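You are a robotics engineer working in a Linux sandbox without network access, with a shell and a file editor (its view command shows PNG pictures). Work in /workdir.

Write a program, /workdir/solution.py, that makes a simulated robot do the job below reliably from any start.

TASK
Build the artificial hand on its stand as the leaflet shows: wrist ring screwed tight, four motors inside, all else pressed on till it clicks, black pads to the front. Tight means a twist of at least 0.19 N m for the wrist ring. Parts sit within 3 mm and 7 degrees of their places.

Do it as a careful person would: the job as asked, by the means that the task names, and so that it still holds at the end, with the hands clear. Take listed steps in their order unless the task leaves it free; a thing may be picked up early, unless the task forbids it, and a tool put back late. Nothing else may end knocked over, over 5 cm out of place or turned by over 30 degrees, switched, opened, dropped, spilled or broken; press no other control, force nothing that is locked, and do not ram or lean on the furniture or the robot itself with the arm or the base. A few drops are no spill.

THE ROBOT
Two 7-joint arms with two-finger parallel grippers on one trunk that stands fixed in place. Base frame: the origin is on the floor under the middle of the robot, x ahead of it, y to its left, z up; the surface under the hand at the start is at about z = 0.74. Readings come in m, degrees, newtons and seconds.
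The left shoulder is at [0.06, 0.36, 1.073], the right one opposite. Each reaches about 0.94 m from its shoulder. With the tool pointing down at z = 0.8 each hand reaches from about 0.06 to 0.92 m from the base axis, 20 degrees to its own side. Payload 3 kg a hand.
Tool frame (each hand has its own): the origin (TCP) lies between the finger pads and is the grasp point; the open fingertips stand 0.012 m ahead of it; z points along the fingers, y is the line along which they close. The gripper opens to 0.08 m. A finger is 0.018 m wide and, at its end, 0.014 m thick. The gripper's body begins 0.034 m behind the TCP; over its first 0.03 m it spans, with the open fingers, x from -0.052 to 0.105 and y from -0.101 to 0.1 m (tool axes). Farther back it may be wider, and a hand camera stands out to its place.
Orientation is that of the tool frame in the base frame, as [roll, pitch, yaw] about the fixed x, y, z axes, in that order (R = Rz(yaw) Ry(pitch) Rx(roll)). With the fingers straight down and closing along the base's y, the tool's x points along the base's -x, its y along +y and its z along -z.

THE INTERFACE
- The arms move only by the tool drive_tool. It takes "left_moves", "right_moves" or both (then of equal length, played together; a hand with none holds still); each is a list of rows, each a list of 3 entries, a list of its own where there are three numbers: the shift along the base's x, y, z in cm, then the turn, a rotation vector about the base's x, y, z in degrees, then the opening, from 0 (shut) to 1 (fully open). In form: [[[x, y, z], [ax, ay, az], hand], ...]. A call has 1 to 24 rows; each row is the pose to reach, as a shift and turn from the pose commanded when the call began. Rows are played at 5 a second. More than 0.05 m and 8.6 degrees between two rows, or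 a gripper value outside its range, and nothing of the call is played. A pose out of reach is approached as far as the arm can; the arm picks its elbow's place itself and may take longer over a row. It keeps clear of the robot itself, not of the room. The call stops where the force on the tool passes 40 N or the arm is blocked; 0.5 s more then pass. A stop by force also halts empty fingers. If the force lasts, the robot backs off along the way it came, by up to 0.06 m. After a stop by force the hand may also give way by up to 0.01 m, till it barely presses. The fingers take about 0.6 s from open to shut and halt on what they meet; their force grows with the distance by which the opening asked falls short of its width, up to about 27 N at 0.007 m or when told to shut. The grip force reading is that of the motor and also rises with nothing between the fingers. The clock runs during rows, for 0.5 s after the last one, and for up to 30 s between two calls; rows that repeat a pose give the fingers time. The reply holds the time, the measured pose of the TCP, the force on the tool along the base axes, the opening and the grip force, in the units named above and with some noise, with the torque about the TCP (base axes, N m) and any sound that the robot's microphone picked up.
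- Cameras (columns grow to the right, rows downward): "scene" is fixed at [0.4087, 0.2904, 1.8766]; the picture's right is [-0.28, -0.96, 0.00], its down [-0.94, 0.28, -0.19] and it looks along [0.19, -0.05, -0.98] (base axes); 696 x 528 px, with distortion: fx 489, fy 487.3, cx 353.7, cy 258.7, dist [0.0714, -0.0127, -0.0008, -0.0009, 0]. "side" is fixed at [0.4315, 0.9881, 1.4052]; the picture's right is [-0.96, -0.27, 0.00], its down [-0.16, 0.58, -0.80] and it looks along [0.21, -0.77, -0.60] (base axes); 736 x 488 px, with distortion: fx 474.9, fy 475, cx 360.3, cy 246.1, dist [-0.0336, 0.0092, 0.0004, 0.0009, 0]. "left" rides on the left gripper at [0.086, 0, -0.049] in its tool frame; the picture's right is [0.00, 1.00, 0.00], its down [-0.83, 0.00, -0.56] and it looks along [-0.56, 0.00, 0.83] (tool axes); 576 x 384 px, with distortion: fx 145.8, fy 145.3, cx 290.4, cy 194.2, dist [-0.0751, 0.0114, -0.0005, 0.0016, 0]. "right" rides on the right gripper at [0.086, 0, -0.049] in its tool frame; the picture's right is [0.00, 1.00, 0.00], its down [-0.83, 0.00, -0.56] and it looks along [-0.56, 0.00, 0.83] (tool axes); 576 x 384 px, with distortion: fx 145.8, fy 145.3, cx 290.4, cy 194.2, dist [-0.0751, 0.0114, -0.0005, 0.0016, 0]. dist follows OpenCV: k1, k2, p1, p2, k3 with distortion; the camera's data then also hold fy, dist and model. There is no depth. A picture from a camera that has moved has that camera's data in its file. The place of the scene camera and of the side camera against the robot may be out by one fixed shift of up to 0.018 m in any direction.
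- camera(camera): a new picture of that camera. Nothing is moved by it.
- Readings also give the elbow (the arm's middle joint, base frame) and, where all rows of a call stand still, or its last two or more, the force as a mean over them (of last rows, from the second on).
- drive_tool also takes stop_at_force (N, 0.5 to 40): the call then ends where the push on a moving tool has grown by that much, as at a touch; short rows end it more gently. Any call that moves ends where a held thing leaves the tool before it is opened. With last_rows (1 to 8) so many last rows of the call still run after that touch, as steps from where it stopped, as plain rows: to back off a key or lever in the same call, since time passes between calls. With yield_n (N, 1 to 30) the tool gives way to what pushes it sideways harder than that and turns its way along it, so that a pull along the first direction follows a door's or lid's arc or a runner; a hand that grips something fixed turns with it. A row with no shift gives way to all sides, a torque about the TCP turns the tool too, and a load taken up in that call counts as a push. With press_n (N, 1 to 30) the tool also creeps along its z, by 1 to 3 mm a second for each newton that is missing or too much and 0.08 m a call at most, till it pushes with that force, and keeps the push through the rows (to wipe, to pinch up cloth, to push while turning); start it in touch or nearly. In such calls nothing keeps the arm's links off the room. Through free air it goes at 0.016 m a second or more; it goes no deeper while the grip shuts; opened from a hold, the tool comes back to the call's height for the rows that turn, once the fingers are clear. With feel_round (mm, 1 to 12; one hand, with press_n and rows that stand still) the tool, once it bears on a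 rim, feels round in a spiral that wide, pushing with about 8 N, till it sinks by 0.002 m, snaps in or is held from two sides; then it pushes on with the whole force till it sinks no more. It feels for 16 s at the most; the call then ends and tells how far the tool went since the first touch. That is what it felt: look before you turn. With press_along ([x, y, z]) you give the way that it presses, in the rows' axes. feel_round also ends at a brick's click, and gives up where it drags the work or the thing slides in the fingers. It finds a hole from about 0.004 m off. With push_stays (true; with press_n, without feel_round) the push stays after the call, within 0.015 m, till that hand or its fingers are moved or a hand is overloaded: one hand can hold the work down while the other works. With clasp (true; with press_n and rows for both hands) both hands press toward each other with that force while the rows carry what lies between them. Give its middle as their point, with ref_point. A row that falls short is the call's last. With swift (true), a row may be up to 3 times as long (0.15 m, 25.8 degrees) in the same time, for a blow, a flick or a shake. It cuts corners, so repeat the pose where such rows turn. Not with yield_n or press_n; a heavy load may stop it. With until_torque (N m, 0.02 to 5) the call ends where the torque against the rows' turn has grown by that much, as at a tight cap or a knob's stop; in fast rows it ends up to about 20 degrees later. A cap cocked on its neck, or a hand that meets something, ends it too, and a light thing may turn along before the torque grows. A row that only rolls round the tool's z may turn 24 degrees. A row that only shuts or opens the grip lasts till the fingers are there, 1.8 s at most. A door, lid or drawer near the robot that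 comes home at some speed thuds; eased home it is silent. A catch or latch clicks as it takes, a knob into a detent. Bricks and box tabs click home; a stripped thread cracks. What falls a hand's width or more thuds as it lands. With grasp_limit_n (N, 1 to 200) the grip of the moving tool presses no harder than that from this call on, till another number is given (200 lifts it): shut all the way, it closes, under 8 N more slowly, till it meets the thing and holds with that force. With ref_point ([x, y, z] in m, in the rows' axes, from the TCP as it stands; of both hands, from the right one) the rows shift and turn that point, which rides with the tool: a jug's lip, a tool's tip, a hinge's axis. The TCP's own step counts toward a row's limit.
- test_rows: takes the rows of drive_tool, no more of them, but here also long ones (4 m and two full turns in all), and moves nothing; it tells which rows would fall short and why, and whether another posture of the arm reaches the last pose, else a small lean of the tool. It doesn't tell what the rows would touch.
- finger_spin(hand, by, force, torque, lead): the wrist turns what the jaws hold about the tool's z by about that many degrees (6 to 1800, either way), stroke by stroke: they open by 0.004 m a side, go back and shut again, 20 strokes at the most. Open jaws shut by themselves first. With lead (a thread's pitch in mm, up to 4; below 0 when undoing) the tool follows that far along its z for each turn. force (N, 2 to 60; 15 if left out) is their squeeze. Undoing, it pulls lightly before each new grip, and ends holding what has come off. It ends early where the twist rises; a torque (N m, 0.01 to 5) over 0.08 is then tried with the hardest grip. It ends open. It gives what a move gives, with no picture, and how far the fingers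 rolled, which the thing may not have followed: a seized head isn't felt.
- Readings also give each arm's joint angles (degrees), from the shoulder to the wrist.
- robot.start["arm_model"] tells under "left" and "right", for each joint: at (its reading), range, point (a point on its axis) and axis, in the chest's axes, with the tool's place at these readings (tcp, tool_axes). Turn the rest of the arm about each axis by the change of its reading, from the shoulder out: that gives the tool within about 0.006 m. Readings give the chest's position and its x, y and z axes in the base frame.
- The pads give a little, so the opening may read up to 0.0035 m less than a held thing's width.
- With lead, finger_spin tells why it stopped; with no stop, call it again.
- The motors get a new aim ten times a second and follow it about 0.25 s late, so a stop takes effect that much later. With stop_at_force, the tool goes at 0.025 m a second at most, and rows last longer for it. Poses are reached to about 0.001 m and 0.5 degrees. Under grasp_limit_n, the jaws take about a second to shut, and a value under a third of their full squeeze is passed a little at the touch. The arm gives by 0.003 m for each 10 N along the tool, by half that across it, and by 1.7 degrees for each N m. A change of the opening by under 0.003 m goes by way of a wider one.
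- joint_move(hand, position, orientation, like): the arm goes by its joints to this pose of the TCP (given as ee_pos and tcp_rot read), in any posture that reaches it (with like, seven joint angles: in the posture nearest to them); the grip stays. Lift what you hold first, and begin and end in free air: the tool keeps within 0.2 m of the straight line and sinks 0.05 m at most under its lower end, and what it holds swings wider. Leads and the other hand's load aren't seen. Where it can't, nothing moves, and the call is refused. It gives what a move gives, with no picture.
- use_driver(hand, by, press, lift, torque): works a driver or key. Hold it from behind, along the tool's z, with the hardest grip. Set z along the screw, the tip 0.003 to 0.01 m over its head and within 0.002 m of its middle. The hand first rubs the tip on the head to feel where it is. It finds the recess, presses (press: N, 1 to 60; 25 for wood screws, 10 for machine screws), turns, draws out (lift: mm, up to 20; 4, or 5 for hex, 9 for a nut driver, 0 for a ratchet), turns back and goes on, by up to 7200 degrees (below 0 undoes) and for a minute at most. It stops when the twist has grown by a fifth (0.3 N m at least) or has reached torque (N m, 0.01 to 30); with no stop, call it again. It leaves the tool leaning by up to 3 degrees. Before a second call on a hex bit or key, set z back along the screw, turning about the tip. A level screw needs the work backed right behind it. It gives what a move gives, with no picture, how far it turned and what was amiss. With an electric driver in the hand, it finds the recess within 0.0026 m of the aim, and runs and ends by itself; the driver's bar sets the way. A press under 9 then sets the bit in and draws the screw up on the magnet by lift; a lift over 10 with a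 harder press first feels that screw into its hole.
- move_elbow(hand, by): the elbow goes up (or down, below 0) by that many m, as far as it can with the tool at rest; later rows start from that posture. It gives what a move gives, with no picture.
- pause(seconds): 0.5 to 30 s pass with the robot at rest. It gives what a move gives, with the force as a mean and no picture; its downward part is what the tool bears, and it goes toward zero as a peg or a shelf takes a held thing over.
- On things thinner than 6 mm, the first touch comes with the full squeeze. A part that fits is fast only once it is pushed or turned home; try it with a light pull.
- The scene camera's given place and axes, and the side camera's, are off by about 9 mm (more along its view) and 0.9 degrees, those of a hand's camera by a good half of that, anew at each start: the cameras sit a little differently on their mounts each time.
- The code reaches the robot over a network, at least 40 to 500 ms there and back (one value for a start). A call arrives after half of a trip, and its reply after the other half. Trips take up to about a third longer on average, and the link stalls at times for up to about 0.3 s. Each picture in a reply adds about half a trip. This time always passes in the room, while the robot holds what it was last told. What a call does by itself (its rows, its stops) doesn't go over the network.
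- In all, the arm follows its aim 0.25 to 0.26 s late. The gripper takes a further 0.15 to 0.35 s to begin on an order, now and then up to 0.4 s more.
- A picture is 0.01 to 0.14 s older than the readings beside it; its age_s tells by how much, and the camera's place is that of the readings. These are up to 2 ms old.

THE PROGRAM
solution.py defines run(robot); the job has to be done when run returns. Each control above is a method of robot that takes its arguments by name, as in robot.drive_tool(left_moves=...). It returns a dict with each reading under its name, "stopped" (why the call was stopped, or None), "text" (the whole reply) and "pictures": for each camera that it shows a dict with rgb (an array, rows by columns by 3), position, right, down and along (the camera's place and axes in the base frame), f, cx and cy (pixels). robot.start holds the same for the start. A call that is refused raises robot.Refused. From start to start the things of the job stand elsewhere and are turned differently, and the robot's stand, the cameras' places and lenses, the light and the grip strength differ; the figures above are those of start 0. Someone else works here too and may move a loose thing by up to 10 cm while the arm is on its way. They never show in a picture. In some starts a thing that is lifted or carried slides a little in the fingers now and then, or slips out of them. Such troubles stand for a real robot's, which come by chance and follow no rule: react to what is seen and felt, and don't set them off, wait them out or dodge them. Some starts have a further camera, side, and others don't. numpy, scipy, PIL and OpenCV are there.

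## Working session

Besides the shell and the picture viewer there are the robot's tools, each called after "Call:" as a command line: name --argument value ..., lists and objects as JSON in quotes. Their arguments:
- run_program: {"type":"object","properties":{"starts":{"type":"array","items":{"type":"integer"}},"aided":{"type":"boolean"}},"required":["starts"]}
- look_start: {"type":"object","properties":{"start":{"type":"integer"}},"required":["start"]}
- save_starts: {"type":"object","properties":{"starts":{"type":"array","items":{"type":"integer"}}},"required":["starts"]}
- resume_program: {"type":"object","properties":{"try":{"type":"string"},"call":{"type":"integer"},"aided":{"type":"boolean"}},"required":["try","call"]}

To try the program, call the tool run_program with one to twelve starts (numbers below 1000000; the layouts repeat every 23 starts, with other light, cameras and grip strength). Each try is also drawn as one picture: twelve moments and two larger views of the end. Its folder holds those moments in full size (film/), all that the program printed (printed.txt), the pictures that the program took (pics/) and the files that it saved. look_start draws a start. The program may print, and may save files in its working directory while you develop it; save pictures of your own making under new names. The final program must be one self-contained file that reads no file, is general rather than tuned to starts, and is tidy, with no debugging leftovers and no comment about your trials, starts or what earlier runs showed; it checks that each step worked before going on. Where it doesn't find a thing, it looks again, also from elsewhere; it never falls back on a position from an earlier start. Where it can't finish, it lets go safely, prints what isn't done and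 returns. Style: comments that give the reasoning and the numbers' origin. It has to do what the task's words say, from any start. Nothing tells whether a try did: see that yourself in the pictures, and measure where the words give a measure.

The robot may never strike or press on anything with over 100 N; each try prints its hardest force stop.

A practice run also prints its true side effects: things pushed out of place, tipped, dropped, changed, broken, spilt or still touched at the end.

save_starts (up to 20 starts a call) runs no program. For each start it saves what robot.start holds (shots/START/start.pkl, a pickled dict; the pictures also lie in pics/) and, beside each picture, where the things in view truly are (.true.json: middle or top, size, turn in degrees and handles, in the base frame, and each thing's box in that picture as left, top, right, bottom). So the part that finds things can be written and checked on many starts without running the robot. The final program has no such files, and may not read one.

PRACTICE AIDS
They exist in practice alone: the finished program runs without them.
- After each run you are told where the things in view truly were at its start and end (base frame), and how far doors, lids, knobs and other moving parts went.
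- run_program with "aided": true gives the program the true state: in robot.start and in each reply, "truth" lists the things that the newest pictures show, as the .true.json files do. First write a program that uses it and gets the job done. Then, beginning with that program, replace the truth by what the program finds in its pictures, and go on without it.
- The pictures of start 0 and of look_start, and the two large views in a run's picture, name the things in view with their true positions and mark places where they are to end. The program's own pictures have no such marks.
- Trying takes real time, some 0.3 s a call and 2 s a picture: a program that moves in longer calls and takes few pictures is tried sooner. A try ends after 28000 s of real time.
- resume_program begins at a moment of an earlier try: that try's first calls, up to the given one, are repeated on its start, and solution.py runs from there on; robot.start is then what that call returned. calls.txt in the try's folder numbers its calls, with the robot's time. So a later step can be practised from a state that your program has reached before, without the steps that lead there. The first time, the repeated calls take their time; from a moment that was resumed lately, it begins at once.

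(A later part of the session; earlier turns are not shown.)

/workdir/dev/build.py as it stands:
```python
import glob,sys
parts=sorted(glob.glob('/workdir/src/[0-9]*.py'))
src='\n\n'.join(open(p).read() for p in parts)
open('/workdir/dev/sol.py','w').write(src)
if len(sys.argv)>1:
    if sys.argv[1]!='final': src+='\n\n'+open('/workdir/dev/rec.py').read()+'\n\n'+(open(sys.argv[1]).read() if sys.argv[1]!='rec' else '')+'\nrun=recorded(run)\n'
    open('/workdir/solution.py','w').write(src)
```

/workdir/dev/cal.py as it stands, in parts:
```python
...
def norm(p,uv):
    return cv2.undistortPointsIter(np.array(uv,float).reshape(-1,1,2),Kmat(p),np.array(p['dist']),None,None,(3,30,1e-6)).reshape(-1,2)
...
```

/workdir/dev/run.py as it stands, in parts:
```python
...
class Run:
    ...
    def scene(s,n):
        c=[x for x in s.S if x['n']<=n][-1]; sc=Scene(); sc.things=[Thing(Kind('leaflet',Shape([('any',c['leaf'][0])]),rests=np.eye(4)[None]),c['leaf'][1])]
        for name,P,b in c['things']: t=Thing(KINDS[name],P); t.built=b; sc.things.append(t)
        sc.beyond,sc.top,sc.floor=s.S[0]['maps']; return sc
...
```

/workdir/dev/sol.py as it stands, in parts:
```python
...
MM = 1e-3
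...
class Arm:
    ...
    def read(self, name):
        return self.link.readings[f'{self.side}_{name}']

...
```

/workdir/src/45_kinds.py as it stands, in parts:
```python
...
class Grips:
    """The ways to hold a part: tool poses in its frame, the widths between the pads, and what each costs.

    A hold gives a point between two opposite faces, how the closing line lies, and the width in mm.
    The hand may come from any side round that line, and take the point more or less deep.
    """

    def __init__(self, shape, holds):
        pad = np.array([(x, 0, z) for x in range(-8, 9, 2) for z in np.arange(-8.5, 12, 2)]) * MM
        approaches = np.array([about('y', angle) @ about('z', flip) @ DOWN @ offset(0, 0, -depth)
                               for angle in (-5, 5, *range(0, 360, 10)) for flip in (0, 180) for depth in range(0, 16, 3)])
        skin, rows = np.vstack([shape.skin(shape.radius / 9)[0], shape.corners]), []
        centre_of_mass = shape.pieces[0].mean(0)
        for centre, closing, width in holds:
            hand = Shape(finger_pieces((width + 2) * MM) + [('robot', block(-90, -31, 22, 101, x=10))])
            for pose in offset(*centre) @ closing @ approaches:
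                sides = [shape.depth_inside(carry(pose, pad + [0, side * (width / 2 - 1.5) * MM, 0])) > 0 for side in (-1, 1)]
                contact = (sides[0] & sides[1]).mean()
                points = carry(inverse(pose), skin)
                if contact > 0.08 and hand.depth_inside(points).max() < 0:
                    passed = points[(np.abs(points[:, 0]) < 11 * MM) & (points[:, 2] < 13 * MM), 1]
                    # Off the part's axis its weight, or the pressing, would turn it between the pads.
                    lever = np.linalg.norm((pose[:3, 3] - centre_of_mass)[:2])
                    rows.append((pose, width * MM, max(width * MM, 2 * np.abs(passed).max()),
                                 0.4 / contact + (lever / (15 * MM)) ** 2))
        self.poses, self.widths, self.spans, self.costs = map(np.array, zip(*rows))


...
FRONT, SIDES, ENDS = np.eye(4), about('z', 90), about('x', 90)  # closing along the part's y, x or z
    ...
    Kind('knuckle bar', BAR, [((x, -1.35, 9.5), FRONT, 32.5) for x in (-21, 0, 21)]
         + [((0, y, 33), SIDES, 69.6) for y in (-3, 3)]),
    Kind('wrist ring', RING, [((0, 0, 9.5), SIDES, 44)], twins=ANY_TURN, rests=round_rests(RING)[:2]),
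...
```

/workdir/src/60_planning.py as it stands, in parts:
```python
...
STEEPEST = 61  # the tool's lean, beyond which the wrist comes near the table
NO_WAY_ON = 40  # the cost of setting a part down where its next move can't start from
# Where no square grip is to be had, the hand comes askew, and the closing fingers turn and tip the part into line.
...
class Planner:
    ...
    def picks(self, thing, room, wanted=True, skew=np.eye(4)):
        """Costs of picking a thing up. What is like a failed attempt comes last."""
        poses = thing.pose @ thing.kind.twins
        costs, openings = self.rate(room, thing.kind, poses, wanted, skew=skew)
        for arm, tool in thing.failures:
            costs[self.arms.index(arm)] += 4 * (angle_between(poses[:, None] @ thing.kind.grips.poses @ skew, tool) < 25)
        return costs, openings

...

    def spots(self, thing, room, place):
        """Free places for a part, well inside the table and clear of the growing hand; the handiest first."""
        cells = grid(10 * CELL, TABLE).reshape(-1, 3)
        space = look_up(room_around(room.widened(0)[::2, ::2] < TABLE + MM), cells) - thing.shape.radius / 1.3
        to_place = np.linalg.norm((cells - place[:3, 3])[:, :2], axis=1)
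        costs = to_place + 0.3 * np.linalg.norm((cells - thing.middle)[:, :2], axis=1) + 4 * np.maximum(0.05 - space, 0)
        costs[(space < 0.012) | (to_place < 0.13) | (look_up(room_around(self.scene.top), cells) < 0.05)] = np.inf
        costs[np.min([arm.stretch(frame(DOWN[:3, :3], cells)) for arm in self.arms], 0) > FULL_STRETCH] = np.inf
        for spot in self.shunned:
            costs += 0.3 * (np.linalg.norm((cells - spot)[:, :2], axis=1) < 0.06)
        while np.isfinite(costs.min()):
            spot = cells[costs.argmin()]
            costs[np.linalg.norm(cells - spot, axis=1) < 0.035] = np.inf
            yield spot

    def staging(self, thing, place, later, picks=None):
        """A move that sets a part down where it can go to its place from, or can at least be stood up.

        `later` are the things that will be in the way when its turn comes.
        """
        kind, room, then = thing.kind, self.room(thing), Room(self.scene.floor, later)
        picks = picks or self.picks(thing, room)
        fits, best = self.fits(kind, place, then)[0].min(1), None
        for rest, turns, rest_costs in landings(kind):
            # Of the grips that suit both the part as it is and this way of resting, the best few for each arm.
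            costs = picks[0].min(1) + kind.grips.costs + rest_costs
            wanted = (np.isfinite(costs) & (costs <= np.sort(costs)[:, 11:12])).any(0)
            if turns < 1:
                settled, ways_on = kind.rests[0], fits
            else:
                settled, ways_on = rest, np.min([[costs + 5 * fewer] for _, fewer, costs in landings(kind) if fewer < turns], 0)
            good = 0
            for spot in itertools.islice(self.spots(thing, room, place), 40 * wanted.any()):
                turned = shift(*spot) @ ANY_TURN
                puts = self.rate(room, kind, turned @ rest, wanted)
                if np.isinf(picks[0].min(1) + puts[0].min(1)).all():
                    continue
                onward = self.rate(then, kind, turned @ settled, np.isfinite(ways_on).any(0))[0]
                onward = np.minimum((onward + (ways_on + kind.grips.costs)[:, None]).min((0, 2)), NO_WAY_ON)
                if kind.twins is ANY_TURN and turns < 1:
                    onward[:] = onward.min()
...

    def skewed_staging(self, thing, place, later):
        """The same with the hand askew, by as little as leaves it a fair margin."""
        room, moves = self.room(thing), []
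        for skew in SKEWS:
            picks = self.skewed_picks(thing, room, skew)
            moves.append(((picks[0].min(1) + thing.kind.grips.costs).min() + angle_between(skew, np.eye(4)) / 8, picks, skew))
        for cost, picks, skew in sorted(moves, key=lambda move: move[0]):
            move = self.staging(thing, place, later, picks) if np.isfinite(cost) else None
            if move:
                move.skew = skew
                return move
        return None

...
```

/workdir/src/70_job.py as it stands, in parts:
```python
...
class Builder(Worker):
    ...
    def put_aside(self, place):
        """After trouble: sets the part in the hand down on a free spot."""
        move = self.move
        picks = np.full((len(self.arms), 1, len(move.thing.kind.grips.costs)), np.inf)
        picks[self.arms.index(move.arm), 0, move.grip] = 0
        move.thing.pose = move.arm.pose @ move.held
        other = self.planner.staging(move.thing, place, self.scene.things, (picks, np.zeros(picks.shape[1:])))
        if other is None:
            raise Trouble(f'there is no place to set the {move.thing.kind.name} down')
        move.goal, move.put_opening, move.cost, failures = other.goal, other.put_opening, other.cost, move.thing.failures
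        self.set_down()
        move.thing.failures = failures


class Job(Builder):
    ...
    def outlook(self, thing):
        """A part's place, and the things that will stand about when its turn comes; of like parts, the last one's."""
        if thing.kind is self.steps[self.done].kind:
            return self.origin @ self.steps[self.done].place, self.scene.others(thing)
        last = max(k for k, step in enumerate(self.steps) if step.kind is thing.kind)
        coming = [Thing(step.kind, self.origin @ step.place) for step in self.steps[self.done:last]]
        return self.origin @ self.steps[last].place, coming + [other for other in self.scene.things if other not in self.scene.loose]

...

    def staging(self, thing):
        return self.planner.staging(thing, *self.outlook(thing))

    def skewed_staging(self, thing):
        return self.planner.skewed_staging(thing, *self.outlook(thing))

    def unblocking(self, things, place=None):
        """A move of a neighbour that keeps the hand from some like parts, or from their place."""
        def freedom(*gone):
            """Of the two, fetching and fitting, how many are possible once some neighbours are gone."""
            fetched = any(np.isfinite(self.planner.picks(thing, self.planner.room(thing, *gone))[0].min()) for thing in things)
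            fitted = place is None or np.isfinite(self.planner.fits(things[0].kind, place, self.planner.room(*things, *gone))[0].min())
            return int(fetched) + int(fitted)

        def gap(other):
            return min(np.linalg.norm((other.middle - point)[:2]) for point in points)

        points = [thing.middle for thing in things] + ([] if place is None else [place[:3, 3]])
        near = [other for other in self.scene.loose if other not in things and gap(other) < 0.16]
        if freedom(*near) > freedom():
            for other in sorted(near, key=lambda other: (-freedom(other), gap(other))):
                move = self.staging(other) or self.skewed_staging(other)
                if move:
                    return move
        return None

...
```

```bash
cd /workdir; cat dev/k1.log | tail -45 | cut -c1-150; python - <<'E'
p='src/45_kinds.py'; s=open(p).read()
s=s.replace("""    A hold gives a point between two opposite faces, how the closing line lies, and the width in mm.
""","""    A hold gives a point between two opposite faces, how the closing line lies, the width in mm, and
    an extra cost if it is one for want of better.
""")
s=s.replace("""    The hand may come from any side round that line, and take the point more or less deep.""","""    The hand may come from any side round the closing line, and take the point more or less deep.""")
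s=s.replace("for centre, closing, width in holds:","for centre, closing, width, *extra in holds:")
s=s.replace("0.4 / contact + (lever / (15 * MM)) ** 2))","0.4 / contact + (lever / (15 * MM)) ** 2 + sum(extra)))")
s=s.replace("[((0, y, 33), SIDES, 69.6) for y in (-3, 3)]),","[((0, y, 33), SIDES, 69.6, 8) for y in (-3, 3)]),  # by its outer pegs, should it lie on its back")
open(p,'w').write(s)
p='src/60_planning.py'; s=open(p).read()
s=s.replace("""    def spots(self, thing, room, place):
        \"\"\"Free places for a part, well inside the table and clear of the growing hand; the handiest first.\"\"\"
""","""    def spots(self, thing, room, place, avoided):
        \"\"\"Free places for a part, well inside the table and clear of the growing hand; the handiest first.\"\"\"
""")
s=s.replace("""        for spot in self.shunned:
            costs += 0.3 * (np.linalg.norm((cells - spot)[:, :2], axis=1) < 0.06)
""","""        for spot in self.shunned:
            costs += 0.3 * (np.linalg.norm((cells - spot)[:, :2], axis=1) < 0.06)
        for point in avoided:
            costs[np.linalg.norm((cells - point)[:, :2], axis=1) < NEIGHBOURHOOD] = np.inf
""")
s=s.replace("def staging(self, thing, place, later, picks=None):","def staging(self, thing, place, later, avoided=(), picks=None):")
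s=s.replace("""        `later` are the things that will be in the way when its turn comes.
""","""        `later` are the things that will be in the way when its turn comes, `avoided` points to keep away from.
""")
s=s.replace("self.spots(thing, room, place), 40","self.spots(thing, room, place, avoided), 40")
s=s.replace("def skewed_staging(self, thing, place, later):","def skewed_staging(self, thing, place, later, avoided=()):")
s=s.replace("self.staging(thing, place, later, picks)","self.staging(thing, place, later, avoided, picks)")
s=s.replace("""NO_WAY_ON = 40""","""NEIGHBOURHOOD = 0.16  # the gripper's body is 0.2 m wide; a part farther off than this isn't in its way
NO_WAY_ON = 40""")
open(p,'w').write(s)
p='src/70_job.py'; s=open(p).read()
s=s.replace("""    def staging(self, thing):
        return self.planner.staging(thing, *self.outlook(thing))

    def skewed_staging(self, thing):
        return self.planner.skewed_staging(thing, *self.outlook(thing))
""","""    def staging(self, thing, avoided=()):
        return self.planner.staging(thing, *self.outlook(thing), avoided)

    def skewed_staging(self, thing, avoided=()):
        return self.planner.skewed_staging(thing, *self.outlook(thing), avoided)
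""")
s=s.replace("gap(other) < 0.16]","gap(other) < NEIGHBOURHOOD]")
s=s.replace("move = self.staging(other) or self.skewed_staging(other)","move = self.staging(other, points) or self.skewed_staging(other, points)")
s=s.replace("self.scene.things, (picks, np.zeros(picks.shape[1:])))","self.scene.things, picks=(picks, np.zeros(picks.shape[1:])))")
open(p,'w').write(s)
E
python dev/build.py; cd dev; export OMP_NUM_THREADS=1; (python kin.py 1 16 19 17 > k1.log 2>&1 &); python kin.py 1 0 5 7 | cut -c1-150; sleep 3; cat k1.log
```

```text
    r battery [0.65 0.03] z0 pick 60/0 o12 put 60/0 o12 tcp[-0.  0. 32.] w13 c2.2 -> [0.65 0.03] z0
    r battery [0.65 0.03] z0 pick 60/0 o12 put 60/0 o12 tcp[-0.  0. 32.] w13 c2.2 -> [0.65 0.03] z0
    r battery [0.65 0.03] z0 pick 60/0 o12 put 60/0 o12 tcp[-0.  0. 32.] w13 c2.2 -> [0.65 0.03] z0
    r battery [0.65 0.03] z0 pick 60/0 o12 put 60/0 o12 tcp[-0.  0. 32.] w13 c2.2 -> [0.65 0.03] z0
    r battery [0.65 0.03] z0 pick 60/0 o12 put 60/0 o12 tcp[-0.  0. 32.] w13 c2.2 -> [0.65 0.03] z0
    r battery [0.65 0.03] z0 pick 60/0 o12 put 60/0 o12 tcp[-0.  0. 32.] w13 c2.2 -> [0.65 0.03] z0
    r battery [0.65 0.03] z0 pick 60/0 o12 put 60/0 o12 tcp[-0.  0. 32.] w13 c2.2 -> [0.65 0.03] z0
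    r battery [0.65 0.03] z0 pick 60/0 o12 put 60/0 o12 tcp[-0.  0. 32.] w13 c2.2 -> [0.65 0.03] z0
    r battery [0.65 0.03] z0 pick 60/0 o12 put 60/0 o12 tcp[-0.  0. 32.] w13 c2.2 -> [0.65 0.03] z0
    r battery [0.65 0.03] z0 pick 60/0 o12 put 60/0 o12 tcp[-0.  0. 32.] w13 c2.2 -> [0.65 0.03] z0
    r battery [0.65 0.03] z0 pick 60/0 o12 put 60/0 o12 tcp[-0.  0. 32.] w13 c2.2 -> [0.65 0.03] z0
    r battery [0.65 0.03] z0 pick 60/0 o12 put 60/0 o12 tcp[-0.  0. 32.] w13 c2.2 -> [0.65 0.03] z0
    r battery [0.65 0.03] z0 pick 60/0 o12 put 60/0 o12 tcp[-0.  0. 32.] w13 c2.2 -> [0.65 0.03] z0
    r battery [0.65 0.03] z0 pick 60/0 o12 put 60/0 o12 tcp[-0.  0. 32.] w13 c2.2 -> [0.65 0.03] z0
    r battery [0.65 0.03] z0 pick 60/0 o12 put 60/0 o12 tcp[-0.  0. 32.] w13 c2.2 -> [0.65 0.03] z0
    r battery [0.65 0.03] z0 pick 60/0 o12 put 60/0 o12 tcp[-0.  0. 32.] w13 c2.2 -> [0.65 0.03] z0
    r battery [0.65 0.03] z0 pick 60/0 o12 put 60/0 o12 tcp[-0.  0. 32.] w13 c2.2 -> [0.65 0.03] z0
    r battery [0.65 0.03] z0 pick 60/0 o12 put 60/0 o12 tcp[-0.  0. 32.] w13 c2.2 -> [0.65 0.03] z0
    r battery [0.65 0.03] z0 pick 60/0 o12 put 60/0 o12 tcp[-0.  0. 32.] w13 c2.2 -> [0.65 0.03] z0
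    r battery [0.65 0.03] z0 pick 60/0 o12 put 60/0 o12 tcp[-0.  0. 32.] w13 c2.2 -> [0.65 0.03] z0
    r battery [0.65 0.03] z0 pick 60/0 o12 put 60/0 o12 tcp[-0.  0. 32.] w13 c2.2 -> [0.65 0.03] z0
    r battery [0.65 0.03] z0 pick 60/0 o12 put 60/0 o12 tcp[-0.  0. 32.] w13 c2.2 -> [0.65 0.03] z0
    r battery [0.65 0.03] z0 pick 60/0 o12 put 60/0 o12 tcp[-0.  0. 32.] w13 c2.2 -> [0.65 0.03] z0
    r battery [0.65 0.03] z0 pick 60/0 o12 put 60/0 o12 tcp[-0.  0. 32.] w13 c2.2 -> [0.65 0.03] z0
    r battery [0.65 0.03] z0 pick 60/0 o12 put 60/0 o12 tcp[-0.  0. 32.] w13 c2.2 -> [0.65 0.03] z0
    r battery [0.65 0.03] z0 pick 60/0 o12 put 60/0 o12 tcp[-0.  0. 32.] w13 c2.2 -> [0.65 0.03] z0
1 done 18 stagings 5 worst 4.2 robot s 533 calls 255 cpu 19 top 1.02
    l finger link [0.81 0.09] z0 pick 3/10 o12 put -0/10 o12 tcp[ 0. -1. 27.] w20 c4.3 -> [0.59 0.05] z0
    l battery [0.85 0.03] z0 pick 157/30 o12 put -120/30 o12 tcp[-2. -0. 35.] w13 c4.1 -> [0.73 0.23] z0
    l finger link [0.66 0.33] z90 pick 4/30 o12 put 75/60 o12 tcp[ 0.  8. 32.] w18 c7.4 -> [0.65 0.23] z0
    r fingertip [ 0.79 -0.19] z0 pick 116/0 o12 put 165/0 o12 tcp[ 0. -2. 24.] w18 c3.9 -> [0.67 0.01] z0
    r fingertip [ 0.85 -0.09] z0 pick 41/31 o20 put 13/31 o20 tcp[ 0. -2. 25.] w19 c5.8 -> [0.67 0.01] z0
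2 done 18 stagings 2 worst 4.9 robot s 463 calls 220 cpu 17 top 1.02
    r battery [ 0.8  -0.22] z0 pick 137/0 o12 put 15/0 o12 tcp[-0.  0. 35.] w13 c2.5 -> [0.71 0.03] z0
    r fingertip [ 0.71 -0.19] z0 pick 47/0 o12 put 165/0 o12 tcp[ 0. -2. 24.] w18 c4.0 -> [0.67 0.07] z0
3 done 18 stagings 8 worst 3.3 robot s 603 calls 293 cpu 31 top 1.02
    l palm [0.82 0.22] z0 pick -28/5 o12 put -135/5 o12 tcp[ 1. -1. 69.] w34 c2.8 -> [0.81 0.31] z0
    l battery [0.82 0.05] z0 pick -144/20 o12 put -150/20 o12 tcp[ 2.  0. 38.] w13 c3.1 -> [0.73 0.03] z0
    l thumb tip [ 0.87 -0.01] z0 pick 157/40 o12 put -135/40 o12 tcp[ 0.  3. 24.] w20 c6.8 -> [ 0.73 -0.05] z0
    l finger link [0.93 0.32] z0 pick -15/30 o12 put -30/30 o12 tcp[-0. -5. 35.] w18 c5.6 -> [0.79 0.31] z0
    l finger link [0.77 0.65] z90 pick -91/10 o12 put -165/56 o12 tcp[-0. -9. 29.] w18 c10.8 -> [0.77 0.33] z24
    r fingertip [ 0.7 -0.3] z0 pick 128/0 o12 put 165/0 o12 tcp[ 0. -2. 24.] w18 c3.9 -> [0.67 0.05] z0
    r fingertip [ 0.76 -0.18] z0 pick 23/10 o12 put 30/10 o12 tcp[-0. -2. 24.] w18 c3.9 -> [0.75 0.01] z0
    r fingertip [ 0.85 -0.11] z0 pick 51/20 o12 put 45/20 o12 tcp[-0. -3. 27.] w18 c4.5 -> [0.77 0.01] z0
4 done 18 stagings 5 worst 4.1 robot s 536 calls 256 cpu 22 top 1.02
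0 done 18 stagings 4 worst 7.6 robot s 511 calls 247 cpu 42 top 1.02
    r battery [0.65 0.04] z0 pick 51/0 o12 put 45/0 o12 tcp[-0.  0. 32.] w13 c2.7 -> [0.63 0.03] z0
    r fingertip [0.79 0.02] z0 pick -170/50 o8 put -90/50 o12 tcp[ 0.  8. 32.] w18 c11.3 -> [ 0.71 -0.01] z0
    l knuckle bar [0.88 0.09] z0 pick -54/20 o12 put -90/20 o12 tcp[25. -1. 21.] w32 c8.7 -> [0.83 0.25] z0
    r fingertip [ 0.92 -0.21] z0 pick 20/30 o12 put 90/30 o12 tcp[-0. -8. 34.] w18 c6.6 -> [0.67 0.01] z0
5 done 18 stagings 3 worst 10.6 robot s 477 calls 230 cpu 32 top 1.02
    l palm [0.73 0.06] z0 pick -104/5 o12 put -75/5 o12 tcp[ 1. -1. 69.] w34 c2.7 -> [0.64 0.08] z0
    l knuckle bar [0.84 0.07] z0 pick 111/30 o12 put -75/30 o12 tcp[ 4. -1. 17.] w32 c4.4 -> [0.65 0.25] z0
    r fingertip [ 0.74 -0.24] z0 pick -45/0 o12 put 45/0 o12 tcp[-0. -2. 24.] w18 c3.9 -> [0.65 0.09] z0
7 done 18 stagings 4 worst 3.4 robot s 514 calls 247 cpu 32 top 1.02
    l palm [0.79 0.07] z0 pick -2/5 o12 put -60/5 o12 tcp[-1. -1. 69.] w34 c2.7 -> [0.62 0.26] z0
    r knuckle bar [ 0.88 -0.04] z0 pick -177/30 o12 put -150/30 o12 tcp[26. -1. 17.] w32 c7.2 -> [0.65 0.25] z0
    l finger link [0.55 0.49] z90 pick -8/30 o12 put 45/60 o12 tcp[ 0.  8. 32.] w18 c7.5 -> [0.65 0.27] z0
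    r fingertip [ 0.75 -0.02] z0 pick 143/0 o12 put 60/0 o12 tcp[-0. -2. 24.] w18 c3.9 -> [0.67 0.07] z0
16 done 18 stagings 5 worst 3.7 robot s 522 calls 253 cpu 42 top 1.02
    l palm [0.68 0.18] z0 pick -96/5 o12 put -150/5 o12 tcp[-1. -1. 69.] w34 c2.8 -> [0.6 0.2] z0
    l fingertip [0.75 0.11] z0 pick -93/5 o12 put -45/5 o12 tcp[ 0. -1. 30.] w18 c3.4 -> [0.65 0.11] z0
    l knuckle bar [ 0.81 -0.  ] z0 pick -52/20 o12 put -30/20 o12 tcp[ 3. -1. 18.] w32 c3.2 -> [0.77 0.01] z0
    l finger link [0.89 0.33] z0 pick 6/20 o12 put -30/20 o12 tcp[ 0.  0. 27.] w18 c3.9 -> [0.83 0.31] z0
    r fingertip [ 0.69 -0.28] z81 pick 171/31 o12 put 135/50 o12 tcp[ 0.  5. 30.] w18 c7.4 -> [0.67 0.07] z0
19 done 18 stagings 4 worst 5.2 robot s 490 calls 237 cpu 29 top 1.03
    l knuckle bar [0.76 0.04] z0 pick 168/0 o12 put -60/0 o12 tcp[-0. -1. 16.] w32 c3.0 -> [0.73 0.03] z0
    l thumb tip [0.64 0.08] z0 pick 10/0 o12 put -120/0 o12 tcp[-0. -0. 19.] w20 c1.4 -> [0.63 0.03] z0
    l finger link [0.88 0.53] z0 pick -15/20 o12 put -30/20 o12 tcp[-0. -2. 33.] w18 c4.2 -> [0.83 0.31] z0
    r fingertip [ 0.79 -0.13] z0 pick -46/0 o12 put 60/0 o12 tcp[-0. -2. 24.] w18 c4.0 -> [0.67 0.07] z0
17 done 18 stagings 6 worst 3.8 robot s 566 calls 269 cpu 36 top 1.02
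    l palm [0.89 0.19] z0 pick -17/10 o41 put -105/10 o41 tcp[ 0. 27. 50.] w39 c6.6 -> [0.6  0.25] z0
    r battery [ 0.84 -0.04] z0 pick 59/30 o12 put 60/30 o12 tcp[ 3. -0. 37.] w13 c5.9 -> [0.69 0.21] z0
    l finger link [0.72 0.66] z90 pick -61/30 o12 put 105/60 o12 tcp[ 0.  8. 32.] w18 c7.5 -> [0.81 0.33] z0
    r fingertip [ 0.61 -0.24] z0 pick 111/0 o12 put 60/0 o12 tcp[-0. -2. 27.] w18 c3.8 -> [0.71 0.05] z0
    r fingertip [ 0.75 -0.31] z0 pick 55/5 o12 put 165/5 o12 tcp[-0. -2. 24.] w18 c3.9 -> [0.73 0.05] z0
    r fingertip [ 0.72 -0.37] z0 pick -48/5 o12 put 75/5 o12 tcp[-0. -2. 24.] w18 c4.0 -> [0.73 0.05] z0
    l palm [0.81 0.16] z0 pick -33/5 o12 put -165/5 o12 tcp[ 1. -1. 69.] w34 c2.8 -> [ 0.64 -0.02] z0
    r battery [ 0.72 -0.18] z0 pick 89/0 o12 put 60/0 o12 tcp[-0.  0. 32.] w13 c2.2 -> [ 0.65 -0.01] z0
    l finger link [0.77 0.48] z90 pick -123/20 o12 put -165/58 o12 tcp[ 8. -1. 30.] w20 c9.6 -> [0.63 0.17] z12
    l fingertip [0.66 0.06] z0 pick -8/0 o12 put -15/0 o12 tcp[-0. -2. 24.] w18 c3.3 -> [0.63 0.09] z0
    r fingertip [ 0.79 -0.06] z0 pick 73/10 o12 put 75/10 o12 tcp[ 0. -1. 27.] w18 c4.3 -> [0.67 0.01] z0
5 done 18 stagings 3 worst 10.6 robot s 477 calls 230 cpu 19 top 1.02
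    l palm [0.73 0.06] z0 pick -104/5 o12 put -75/5 o12 tcp[ 1. -1. 69.] w34 c2.7 -> [0.64 0.08] z0
    l knuckle bar [0.84 0.07] z0 pick 111/30 o12 put -75/30 o12 tcp[ 4. -1. 17.] w32 c4.4 -> [0.65 0.25] z0
    r fingertip [ 0.74 -0.24] z0 pick -45/0 o12 put 45/0 o12 tcp[-0. -2. 24.] w18 c3.9 -> [0.65 0.09] z0
6 done 18 stagings 7 worst 5.7 robot s 585 calls 279 cpu 34 top 1.02
    l palm [0.91 0.19] z0 pick -71/50 o17 put -75/50 o17 tcp[-11.  -1.  70.] w34 c9.1 -> [0.6  0.14] z0
    l thumb link [0.77 0.09] z0 pick -12/5 o12 put -60/5 o12 tcp[ 8. -1. 39.] w22 c7.6 -> [0.83 0.23] z0
    r battery [ 0.74 -0.23] z0 pick -12/0 o12 put 45/0 o12 tcp[-0.  0. 35.] w13 c5.2 -> [0.67 0.05] z0
    l finger link [0.62 0.27] z90 pick -110/50 o12 put -105/40 o12 tcp[ 8. -1. 36.] w20 c9.3 -> [0.71 0.23] z0
    r fingertip [ 0.73 -0.15] z0 pick -36/0 o12 put 60/0 o12 tcp[-0. -2. 24.] w18 c3.9 -> [0.71 0.01] z0
    r fingertip [ 0.83 -0.26] z0 pick 86/5 o12 put 165/5 o12 tcp[-0. -2. 24.] w18 c4.1 -> [0.73 0.01] z0
    l fingertip [ 0.8  -0.07] z90 pick -175/50 o13 put -63/41 o20 tcp[-10.  -4.  36.] w19 c12.5 -> [0.69 0.07] z0
7 done 18 stagings 4 worst 3.4 robot s 514 calls 247 cpu 30 top 1.02
    l palm [0.79 0.07] z0 pick -2/5 o12 put -60/5 o12 tcp[-1. -1. 69.] w34 c2.7 -> [0.62 0.26] z0
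    r knuckle bar [ 0.88 -0.04] z0 pick -177/30 o12 put -150/30 o12 tcp[26. -1. 17.] w32 c7.2 -> [0.65 0.25] z0
    l finger link [0.55 0.49] z90 pick -8/30 o12 put 45/60 o12 tcp[ 0.  8. 32.] w18 c7.5 -> [0.65 0.27] z0
    r fingertip [ 0.75 -0.02] z0 pick 143/0 o12 put 60/0 o12 tcp[-0. -2. 24.] w18 c3.9 -> [0.67 0.07] z0
8 done 18 stagings 5 worst 5.5 robot s 534 calls 256 cpu 28 top 1.02
```

```bash
cd /workdir; python dev/build.py rec; (nohup bash -c 'for i in $(seq 1 60); do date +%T; free -m | sed -n 2p; ps -eo rss,pcpu,args --sort=-rss | head -4 | cut -c1-110; ls -d runs/026* ; sleep 60; done' > dev/mon.log 2>&1 &)
```

```text
(no output)
```

Call:
run_program --starts '[38,36,46,29,40,26,41,32]' --aided true

```text
start 38: the program ran to its end; ended at 173 s after 77 calls; force stops 0; side effects: none; picture: runs/026_start38/film.png
truly, at the start (base frame, m): finger motor middle [0.878, 0.587, 0.757], turned -147.0 degrees; finger motor middle [0.76, 0.473, 0.759], turned -90.0 degrees; finger motor middle [0.76, 0.427, 0.759], turned -90.0 degrees; finger motor middle [0.76, 0.381, 0.759], turned -90.0 degrees; wrist ring middle [0.832, 0.313, 0.75], turned -93.0 degrees; hand palm middle [0.948, 0.37, 0.777], turned -95.0 degrees; knuckle bar middle [0.656, 0.036, 0.758], turned 173.0 degrees; finger link middle [0.784, 0.219, 0.765], turned 42.0 degrees; fingertip middle [0.64, 0.153, 0.762], turned -77.0 degrees; finger link middle [0.697, 0.501, 0.765], turned -150.0 degrees; fingertip middle [0.702, -0.228, 0.762], turned 133.0 degrees; finger link middle [0.595, 0.182, 0.765], turned -29.0 degrees; fingertip middle [0.724, -0.078, 0.762], turned -137.0 degrees; finger link middle [0.687, 0.613, 0.765], turned -174.0 degrees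; fingertip middle [0.741, -0.137, 0.762], turned -23.0 degrees; thumb link middle [0.696, 0.429, 0.762], turned 131.0 degrees
truly, at the end (base frame, m): finger motor middle [0.878, 0.587, 0.757], turned -147.0 degrees; finger motor middle [0.76, 0.473, 0.759], turned -90.0 degrees; finger motor middle [0.76, 0.427, 0.759], turned -90.0 degrees; finger motor middle [0.76, 0.381, 0.759], turned -90.0 degrees; wrist ring middle [0.832, 0.313, 0.75], turned -93.0 degrees; hand palm middle [0.952, 0.368, 0.767], turned -81.0 degrees; knuckle bar middle [0.59, 0.085, 0.758], turned 178.0 degrees; finger link middle [0.784, 0.219, 0.765], turned 42.0 degrees; fingertip middle [0.64, 0.153, 0.762], turned -77.0 degrees; finger link middle [0.697, 0.501, 0.765], turned -150.0 degrees; fingertip middle [0.702, -0.228, 0.762], turned 133.0 degrees; finger link middle [0.595, 0.182, 0.765], turned -29.0 degrees; fingertip middle [0.724, -0.078, 0.762], turned -137.0 degrees; finger link middle [0.687, 0.613, 0.765], turned -174.0 degrees; fingertip middle [0.741, -0.137, 0.762], turned -23.0 degrees; thumb link middle [0.696, 0.429, 0.762], turned 131.0 degrees
wrist ring: the fingers did not close on the palm as meant
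Traceback (most recent call last):
  File "solution.py", line 2134, in g
    try: f(Recorder(robot))
         ~^^^^^^^^^^^^^^^^^
  File "solution.py", line 2065, in run
    job.run()
    ~~~~~~~^^
  File "solution.py", line 1948, in run
    self.carry_out(step)
    ~~~~~~~~~~~~~~^^^^^^
  File "solution.py", line 1959, in carry_out
    self.find_missing()
    ~~~~~~~~~~~~~~~~~^^
  File "solution.py", line 1739, in find_missing
    self.search(self.look_at(spot, 4, back, height))
    ~~~~~~~~~~~^^^^^^^^^^^^^^^^^^^^^^^^^^^^^^^^^^^^^
  File "solution.py", line 1747, in search
    self.notice(views)
    ~~~~~~~~~~~^^^^^^^
  File "solution.py", line 1707, in notice
    self.lost += [thing.middle for thing in self.scene.drop_moved(views)]
                                            ~~~~~~~~~~~~~~~~~~~~~^^^^^^^
  File "solution.py", line 2110, in g
    try: r=f(s,*a,**k)
           ~^^^^^^^^^^
  File "solution.py", line 1318, in drop_moved
    gain, area = np.array([item.gain(thing.kind, thing.pose[None], afresh=True)[:, 0] for item in evidence]).T
    ^^^^^^^^^^
ValueError: not enough values to unpack (expected 2, got 0)

real s 607 cpu 79 robot s 173.3 calls 77

start 36: the program ran to its end; ended at 1037 s after 404 calls; force stops 0; side effects: none; picture: runs/026_start36/film.png
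truly, at the start (base frame, m): finger motor middle [0.77, 0.508, 0.757], turned 117.0 degrees; finger motor middle [0.713, 0.475, 0.759], turned -94.0 degrees; finger motor middle [0.71, 0.429, 0.759], turned -94.0 degrees; finger motor middle [0.708, 0.383, 0.759], turned -94.0 degrees; wrist ring middle [0.724, 0.274, 0.75], turned -57.0 degrees; hand palm middle [0.58, 0.217, 0.777], turned -14.0 degrees; knuckle bar middle [0.839, 0.2, 0.758], turned 85.0 degrees; finger link middle [0.833, 0.439, 0.765], turned -72.0 degrees; fingertip middle [0.689, 0.18, 0.762], turned -140.0 degrees; finger link middle [0.901, 0.59, 0.765], turned 159.0 degrees; fingertip middle [0.832, 0.039, 0.762], turned 119.0 degrees; finger link middle [0.56, 0.614, 0.765], turned 34.0 degrees; fingertip middle [0.637, 0.017, 0.762], turned -10.0 degrees; finger link middle [0.755, 0.195, 0.765], turned 87.0 degrees; fingertip middle [0.71, -0.088, 0.762], turned -176.0 degrees; thumb link middle [0.551, 0.497, 0.762], turned -44.0 degrees
truly, at the end (base frame, m): finger motor middle [0.76, 0.1, 0.866], turned 70.0 degrees; finger motor middle [0.76, 0.12, 0.866], turned -129.0 degrees; finger motor middle [0.76, 0.141, 0.866], turned -135.0 degrees; finger motor middle [0.761, 0.079, 0.866], turned -111.0 degrees; wrist ring middle [0.76, 0.11, 0.786], turned -56.0 degrees; hand palm middle [0.768, 0.098, 0.834], turned -90.0 degrees; knuckle bar middle [0.759, 0.11, 0.89], turned -90.0 degrees; finger link middle [0.759, 0.078, 0.92], turned -90.0 degrees; fingertip middle [0.757, 0.141, 0.954], turned -90.0 degrees; finger link middle [0.759, 0.12, 0.92], turned -90.0 degrees; fingertip middle [0.757, 0.078, 0.958], turned -90.0 degrees; finger link middle [0.759, 0.099,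 0.923], turned -90.0 degrees; fingertip middle [0.757, 0.1, 0.961], turned -90.0 degrees; finger link middle [0.759, 0.141, 0.916], turned -90.0 degrees; fingertip middle [0.757, 0.12, 0.958], turned -90.0 degrees; thumb link middle [0.757, 0.046, 0.851], turned -90.0 degrees
finger link: the finger link slipped out
The hand is built.
real s 1865 cpu 128 robot s 1036.8 calls 404

start 46: the program ran to its end; ended at 925 s after 357 calls; force stops 1, the hardest at 40 N; side effects: none; picture: runs/026_start46/film.png
truly, at the start (base frame, m): finger motor middle [0.666, 0.646, 0.757], turned 47.0 degrees; finger motor middle [0.748, 0.421, 0.759], turned -95.0 degrees; finger motor middle [0.743, 0.375, 0.759], turned -95.0 degrees; finger motor middle [0.739, 0.33, 0.759], turned -95.0 degrees; wrist ring middle [0.591, 0.129, 0.75], turned 103.0 degrees; hand palm middle [0.725, 0.206, 0.777], turned -7.0 degrees; knuckle bar middle [0.875, 0.088, 0.758], turned 126.0 degrees; finger link middle [0.68, 0.325, 0.765], turned 144.0 degrees; fingertip middle [0.79, 0.016, 0.762], turned 99.0 degrees; finger link middle [0.554, 0.416, 0.765], turned 73.0 degrees; fingertip middle [0.821, -0.131, 0.762], turned 142.0 degrees; finger link middle [0.599, 0.53, 0.775], turned 177.0 degrees; fingertip middle [0.695, -0.333, 0.762], turned 138.0 degrees; finger link middle [0.559, 0.586, 0.765], turned -44.0 degrees; fingertip middle [0.923, -0.207, 0.762], turned -72.0 degrees; thumb link middle [0.842, 0.352, 0.762], turned -148.0 degrees
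truly, at the end (base frame, m): finger motor middle [0.76, 0.1, 0.866], turned -13.0 degrees; finger motor middle [0.76, 0.121, 0.866], turned -126.0 degrees; finger motor middle [0.761, 0.079, 0.866], turned -115.0 degrees; finger motor middle [0.759, 0.142, 0.866], turned -115.0 degrees; wrist ring middle [0.76, 0.11, 0.786], turned 121.0 degrees; hand palm middle [0.768, 0.098, 0.834], turned -90.0 degrees; knuckle bar middle [0.759, 0.11, 0.89], turned -90.0 degrees; finger link middle [0.683, 0.291, 0.75], turned -121.0 degrees; fingertip middle [0.711, -0.009, 0.762], turned -91.0 degrees; finger link middle [0.759, 0.078, 0.92], turned -90.0 degrees; fingertip middle [0.821, -0.131, 0.762], turned 142.0 degrees; finger link middle [0.603, 0.117, 0.75], turned -148.0 degrees; fingertip middle [0.695, -0.333, 0.762], turned 138.0 degrees; finger link middle [0.635, 0.457, 0.759], turned 89.0 degrees; fingertip middle [0.923, -0.207, 0.762], turned -72.0 degrees; thumb link middle [0.757, 0.046, 0.851], turned -90.0 degrees
finger link: the finger link did not go home
finger link: the finger link is not where it was
finger link: the finger link slipped out
finger link: the left arm fell short
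finger link: the left arm fell short
finger link: the left arm fell short
finger link: the left arm fell short
finger link: the left arm fell short
finger link: the left arm fell short
finger link: the left arm fell short
Giving up: the finger link could not be fitted
Not done: finger link, finger link, finger link, fingertip, fingertip, fingertip, fingertip
real s 1697 cpu 125 robot s 925.1 calls 357

start 29: the program ran to its end; ended at 1184 s after 496 calls; force stops 0; side effects: none; picture: runs/026_start29/film.png
truly, at the start (base frame, m): finger motor middle [0.805, 0.512, 0.759], turned -88.0 degrees; finger motor middle [0.807, 0.466, 0.759], turned -88.0 degrees; finger motor middle [0.809, 0.42, 0.759], turned -88.0 degrees; finger motor middle [0.811, 0.374, 0.759], turned -88.0 degrees; wrist ring middle [0.656, 0.236, 0.75], turned 42.0 degrees; hand palm middle [0.913, 0.192, 0.777], turned -71.0 degrees; knuckle bar middle [0.683, 0.01, 0.758], turned -81.0 degrees; finger link middle [0.837, 0.587, 0.765], turned 36.0 degrees; fingertip middle [0.729, -0.154, 0.762], turned -127.0 degrees; finger link middle [0.622, 0.266, 0.749], turned -138.0 degrees; fingertip middle [0.805, -0.067, 0.749], turned 5.0 degrees; finger link middle [0.772, 0.272, 0.765], turned 97.0 degrees; fingertip middle [0.593, -0.187, 0.762], turned -89.0 degrees; finger link middle [0.717, 0.132, 0.765], turned -29.0 degrees; fingertip middle [0.829, -0.26, 0.762], turned 175.0 degrees; thumb link middle [0.775, 0.091, 0.774], turned -12.0 degrees
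truly, at the end (base frame, m): finger motor middle [0.81, 0.078, 0.866], turned -85.0 degrees; finger motor middle [0.81, 0.121, 0.866], turned -136.0 degrees; finger motor middle [0.81, 0.141, 0.866], turned -134.0 degrees; finger motor middle [0.81, 0.099, 0.866], turned -114.0 degrees; wrist ring middle [0.81, 0.11, 0.786], turned 3.0 degrees; hand palm middle [0.818, 0.097, 0.834], turned -90.0 degrees; knuckle bar middle [0.809, 0.11, 0.89], turned -91.0 degrees; finger link middle [0.809, 0.121, 0.92], turned -90.0 degrees; fingertip middle [0.807, 0.1, 0.961], turned -91.0 degrees; finger link middle [0.809, 0.141, 0.916], turned -90.0 degrees; fingertip middle [0.807, 0.142, 0.954], turned -91.0 degrees; finger link middle [0.809, 0.079, 0.92], turned -91.0 degrees; fingertip middle [0.807, 0.079, 0.958], turned -91.0 degrees; finger link middle [0.809, 0.1, 0.923], turned -90.0 degrees; fingertip middle [0.807, 0.12, 0.958], turned -90.0 degrees; thumb link middle [0.806, 0.046, 0.851], turned -91.0 degrees
battery: the left arm has no way there
battery: the left arm has no way there
battery: the left arm has no way there
battery: the left arm has no way there
battery: the left arm has no way there
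thumb link: the thumb link is not where it was
The hand is built.
real s 2087 cpu 133 robot s 1184.0 calls 496

start 40: the program ran to its end; ended at 375 s after 120 calls; force stops 0; side effects: none; picture: runs/026_start40/film.png
truly, at the start (base frame, m): finger motor middle [0.716, 0.624, 0.757], turned 108.0 degrees; finger motor middle [0.786, 0.554, 0.759], turned -83.0 degrees; finger motor middle [0.791, 0.508, 0.759], turned -83.0 degrees; finger motor middle [0.797, 0.462, 0.759], turned -83.0 degrees; wrist ring middle [0.823, 0.305, 0.75], turned -173.0 degrees; hand palm middle [0.888, 0.186, 0.777], turned 73.0 degrees; knuckle bar middle [0.652, 0.149, 0.758], turned -169.0 degrees; finger link middle [0.723, 0.662, 0.75], turned -151.0 degrees; fingertip middle [0.719, -0.37, 0.762], turned -138.0 degrees; finger link middle [0.66, 0.628, 0.765], turned 25.0 degrees; fingertip middle [0.755, -0.307, 0.762], turned 146.0 degrees; finger link middle [0.601, 0.627, 0.765], turned 168.0 degrees; fingertip middle [0.614, -0.238, 0.762], turned 20.0 degrees; finger link middle [0.703, 0.3, 0.765], turned -66.0 degrees; fingertip middle [0.614, -0.194, 0.762], turned -98.0 degrees; thumb link middle [0.704, 0.082, 0.762], turned -111.0 degrees
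truly, at the end (base frame, m): finger motor middle [0.716, 0.624, 0.757], turned 108.0 degrees; finger motor middle [0.786, 0.554, 0.759], turned -83.0 degrees; finger motor middle [0.791, 0.508, 0.759], turned -83.0 degrees; finger motor middle [0.797, 0.462, 0.759], turned -83.0 degrees; wrist ring middle [0.81, 0.16, 0.786], turned -175.0 degrees; hand palm middle [0.906, 0.189, 0.767], turned 116.0 degrees; knuckle bar middle [0.652, 0.149, 0.758], turned -169.0 degrees; finger link middle [0.723, 0.662, 0.75], turned -151.0 degrees; fingertip middle [0.719, -0.37, 0.762], turned -138.0 degrees; finger link middle [0.66, 0.628, 0.765], turned 25.0 degrees; fingertip middle [0.755, -0.307, 0.762], turned 146.0 degrees; finger link middle [0.601, 0.627, 0.765], turned 168.0 degrees; fingertip middle [0.614, -0.238, 0.762], turned 20.0 degrees; finger link middle [0.703, 0.3, 0.765], turned -66.0 degrees; fingertip middle [0.614, -0.194, 0.762], turned -98.0 degrees; thumb link middle [0.704, 0.082, 0.762], turned -111.0 degrees
wrist ring: the fingers did not close on the palm as meant
wrist ring: the palm slipped out
palm: no way to grip it was found
palm: no way to grip it was found
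palm: no way to grip it was found
palm: no way to grip it was found
palm: no way to grip it was found
palm: no way to grip it was found
palm: no way to grip it was found
Giving up: the palm could not be fitted
Not done: palm, motor, motor, motor, motor, knuckle bar, battery, thumb link, thumb tip, finger link, finger link, finger link, finger link, fingertip, fingertip, fingertip, fingertip
real s 895 cpu 106 robot s 374.6 calls 120

start 26: the program did not end by itself; ended at 123 s after 57 calls; force stops 0; side effects: none; picture: runs/026_start26/film.png
truly, at the start (base frame, m): finger motor middle [0.766, 0.574, 0.759], turned -90.0 degrees; finger motor middle [0.766, 0.528, 0.759], turned -90.0 degrees; finger motor middle [0.765, 0.482, 0.759], turned -90.0 degrees; finger motor middle [0.714, 0.386, 0.757], turned 126.0 degrees; wrist ring middle [0.706, 0.317, 0.75], turned 99.0 degrees; hand palm middle [0.816, 0.223, 0.777], turned 152.0 degrees; knuckle bar middle [0.643, 0.134, 0.758], turned 51.0 degrees; finger link middle [0.631, 0.318, 0.765], turned -101.0 degrees; fingertip middle [0.703, -0.299, 0.762], turned -142.0 degrees; finger link middle [0.927, 0.318, 0.765], turned -105.0 degrees; fingertip middle [0.846, -0.113, 0.762], turned -39.0 degrees; finger link middle [0.77, 0.646, 0.75], turned -1.0 degrees; fingertip middle [0.634, 0.025, 0.762], turned -132.0 degrees; finger link middle [0.703, 0.528, 0.765], turned -122.0 degrees; fingertip middle [0.757, -0.184, 0.762], turned -67.0 degrees; thumb link middle [0.698, 0.653, 0.762], turned -124.0 degrees
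truly, at the end (base frame, m): finger motor middle [0.766, 0.574, 0.759], turned -90.0 degrees; finger motor middle [0.766, 0.528, 0.759], turned -90.0 degrees; finger motor middle [0.765, 0.482, 0.759], turned -90.0 degrees; finger motor middle [0.714, 0.386, 0.757], turned 126.0 degrees; wrist ring middle [0.706, 0.317, 0.75], turned 99.0 degrees; hand palm middle [0.816, 0.223, 0.777], turned 152.0 degrees; knuckle bar middle [0.643, 0.134, 0.758], turned 51.0 degrees; finger link middle [0.631, 0.318, 0.765], turned -101.0 degrees; fingertip middle [0.703, -0.299, 0.762], turned -142.0 degrees; finger link middle [0.927, 0.318, 0.765], turned -105.0 degrees; fingertip middle [0.846, -0.113, 0.762], turned -39.0 degrees; finger link middle [0.77, 0.646, 0.75], turned -1.0 degrees; fingertip middle [0.634, 0.025, 0.762], turned -132.0 degrees; finger link middle [0.703, 0.528, 0.765], turned -122.0 degrees; fingertip middle [0.757, -0.184, 0.762], turned -67.0 degrees; thumb link middle [0.698, 0.653, 0.762], turned -124.0 degrees

start 41: the program ran to its end; ended at 1074 s after 452 calls; force stops 0; side effects: none; picture: runs/026_start41/film.png
truly, at the start (base frame, m): finger motor middle [0.764, 0.493, 0.759], turned -95.0 degrees; finger motor middle [0.76, 0.447, 0.759], turned -95.0 degrees; finger motor middle [0.756, 0.401, 0.759], turned -95.0 degrees; finger motor middle [0.698, 0.318, 0.757], turned 173.0 degrees; wrist ring middle [0.588, 0.192, 0.75], turned 82.0 degrees; hand palm middle [0.804, 0.188, 0.777], turned 122.0 degrees; knuckle bar middle [0.685, -0.01, 0.758], turned 27.0 degrees; finger link middle [0.617, 0.58, 0.765], turned -37.0 degrees; fingertip middle [0.745, -0.173, 0.762], turned -123.0 degrees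; finger link middle [0.834, 0.303, 0.765], turned -73.0 degrees; fingertip middle [0.748, -0.099, 0.762], turned -1.0 degrees; finger link middle [0.837, 0.385, 0.75], turned -111.0 degrees; fingertip middle [0.555, -0.164, 0.762], turned -167.0 degrees; finger link middle [0.657, 0.126, 0.765], turned 99.0 degrees; fingertip middle [0.865, -0.145, 0.762], turned 21.0 degrees; thumb link middle [0.855, 0.428, 0.762], turned -109.0 degrees
truly, at the end (base frame, m): finger motor middle [0.76, 0.121, 0.866], turned -141.0 degrees; finger motor middle [0.76, 0.142, 0.866], turned -136.0 degrees; finger motor middle [0.76, 0.1, 0.866], turned -127.0 degrees; finger motor middle [0.761, 0.079, 0.866], turned 165.0 degrees; wrist ring middle [0.76, 0.11, 0.786], turned 56.0 degrees; hand palm middle [0.768, 0.098, 0.834], turned -89.0 degrees; knuckle bar middle [0.759, 0.11, 0.89], turned -90.0 degrees; finger link middle [0.759, 0.078, 0.92], turned -90.0 degrees; fingertip middle [0.757, 0.12, 0.958], turned -89.0 degrees; finger link middle [0.759, 0.099, 0.923], turned -90.0 degrees; fingertip middle [0.757, 0.099, 0.961], turned -88.0 degrees; finger link middle [0.759, 0.142, 0.916], turned -90.0 degrees; fingertip middle [0.757, 0.078, 0.958], turned -90.0 degrees; finger link middle [0.759, 0.12, 0.92], turned -90.0 degrees; fingertip middle [0.757, 0.142, 0.954], turned -91.0 degrees; thumb link middle [0.757, 0.046, 0.851], turned -90.0 degrees
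thumb tip: the thumb tip slipped out
The hand is built.
real s 1895 cpu 133 robot s 1074.0 calls 452

start 32: the program ran to its end; ended at 751 s after 335 calls; force stops 0; side effects: none; picture: runs/026_start32/film.png
truly, at the start (base frame, m): finger motor middle [0.744, 0.588, 0.759], turned -88.0 degrees; finger motor middle [0.746, 0.542, 0.759], turned -88.0 degrees; finger motor middle [0.747, 0.496, 0.759], turned -88.0 degrees; finger motor middle [0.66, 0.259, 0.757], turned 25.0 degrees; wrist ring middle [0.805, 0.288, 0.75], turned -11.0 degrees; hand palm middle [0.865, 0.484, 0.777], turned -48.0 degrees; knuckle bar middle [0.668, 0.039, 0.758], turned -151.0 degrees; finger link middle [0.685, 0.527, 0.749], turned 143.0 degrees; fingertip middle [0.654, 0.208, 0.762], turned 114.0 degrees; finger link middle [0.553, 0.465, 0.765], turned -155.0 degrees; fingertip middle [0.586, 0.224, 0.762], turned 27.0 degrees; finger link middle [0.645, 0.697, 0.765], turned 13.0 degrees; fingertip middle [0.723, -0.113, 0.762], turned 163.0 degrees; finger link middle [0.663, 0.154, 0.765], turned -42.0 degrees; fingertip middle [0.748, 0.015, 0.762], turned 163.0 degrees; thumb link middle [0.707, 0.692, 0.762], turned 15.0 degrees
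truly, at the end (base frame, m): finger motor middle [0.76, 0.129, 0.866], turned -119.0 degrees; finger motor middle [0.76, 0.15, 0.866], turned -135.0 degrees; finger motor middle [0.76, 0.191, 0.866], turned -127.0 degrees; finger motor middle [0.76, 0.171, 0.866], turned 1.0 degrees; wrist ring middle [0.76, 0.16, 0.786], turned -22.0 degrees; hand palm middle [0.768, 0.147, 0.834], turned -90.0 degrees; knuckle bar middle [0.759, 0.16, 0.89], turned -90.0 degrees; finger link middle [0.759, 0.191, 0.916], turned -90.0 degrees; fingertip middle [0.757, 0.129, 0.958], turned -90.0 degrees; finger link middle [0.759, 0.128, 0.92], turned -90.0 degrees; fingertip middle [0.757, 0.149, 0.961], turned -90.0 degrees; finger link middle [0.759, 0.149, 0.923], turned -90.0 degrees; fingertip middle [0.757, 0.171, 0.958], turned -90.0 degrees; finger link middle [0.759, 0.17, 0.92], turned -90.0 degrees; fingertip middle [0.757, 0.192, 0.954], turned -91.0 degrees; thumb link middle [0.756, 0.096, 0.851], turned -90.0 degrees
The hand is built.
real s 1505 cpu 103 robot s 750.8 calls 335
```

```bash
cd /workdir; head -70 dev/mon.log; cat runs/026_start26/printed.txt | tail; tail -3 runs/026_start26/trace.txt | cut -c1-200; tail -3 runs/026_start26/calls.txt | cut -c1-200
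```

```text
15:54:17
Mem:            3984         308        3343          13         555        3676
  RSS %CPU COMMAND
13748  0.2 /process_api --firecracker-init --addr 0.0.0.0:2024 --max-ws-buffer-size 32768 --block-local-connec
 5184  0.0 bash /dev/fd/3
ls: cannot access 'runs/026*': No such file or directory
15:55:17
Mem:            3984         332        3382          13         492        3652
  RSS %CPU COMMAND
13748  0.2 /process_api --firecracker-init --addr 0.0.0.0:2024 --max-ws-buffer-size 32768 --block-local-connec
 5184  0.0 bash /dev/fd/3
ls: cannot access 'runs/026*': No such file or directory
15:56:17
Mem:            3984        1034        2660          13         511        2950
  RSS %CPU COMMAND
runs/026_start26
runs/026_start32
runs/026_start41
runs/026_start46
15:57:17
Mem:            3984        1751        1887          13         568        2233
  RSS %CPU COMMAND
runs/026_start26
runs/026_start29
runs/026_start32
runs/026_start36
runs/026_start38
runs/026_start40
runs/026_start41
runs/026_start46
15:58:17
Mem:            3984        2397        1275          13         535        1587
  RSS %CPU COMMAND
runs/026_start26
runs/026_start29
runs/026_start32
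runs/026_start36
runs/026_start38
runs/026_start40
runs/026_start41
runs/026_start46
15:59:17
Mem:            3984        3575         165          13         467         409
  RSS %CPU COMMAND
runs/026_start26
runs/026_start29
runs/026_start32
runs/026_start36
runs/026_start38
runs/026_start40
runs/026_start41
runs/026_start46
16:04:42
Mem:            3984        3434         621          13         106         550
  RSS %CPU COMMAND
  57  123.0    search found [] missing []
  57  123.0    search found [('thumb tip', [0.865, -0.013, 0.758], '?')] missing []
  57  123.0 stock [760.1 159.8 740.    0.   -0.  -89.9] missing []
55 118.1 s camera
56 123.0 s drive_tool
57 123.1 s camera
```

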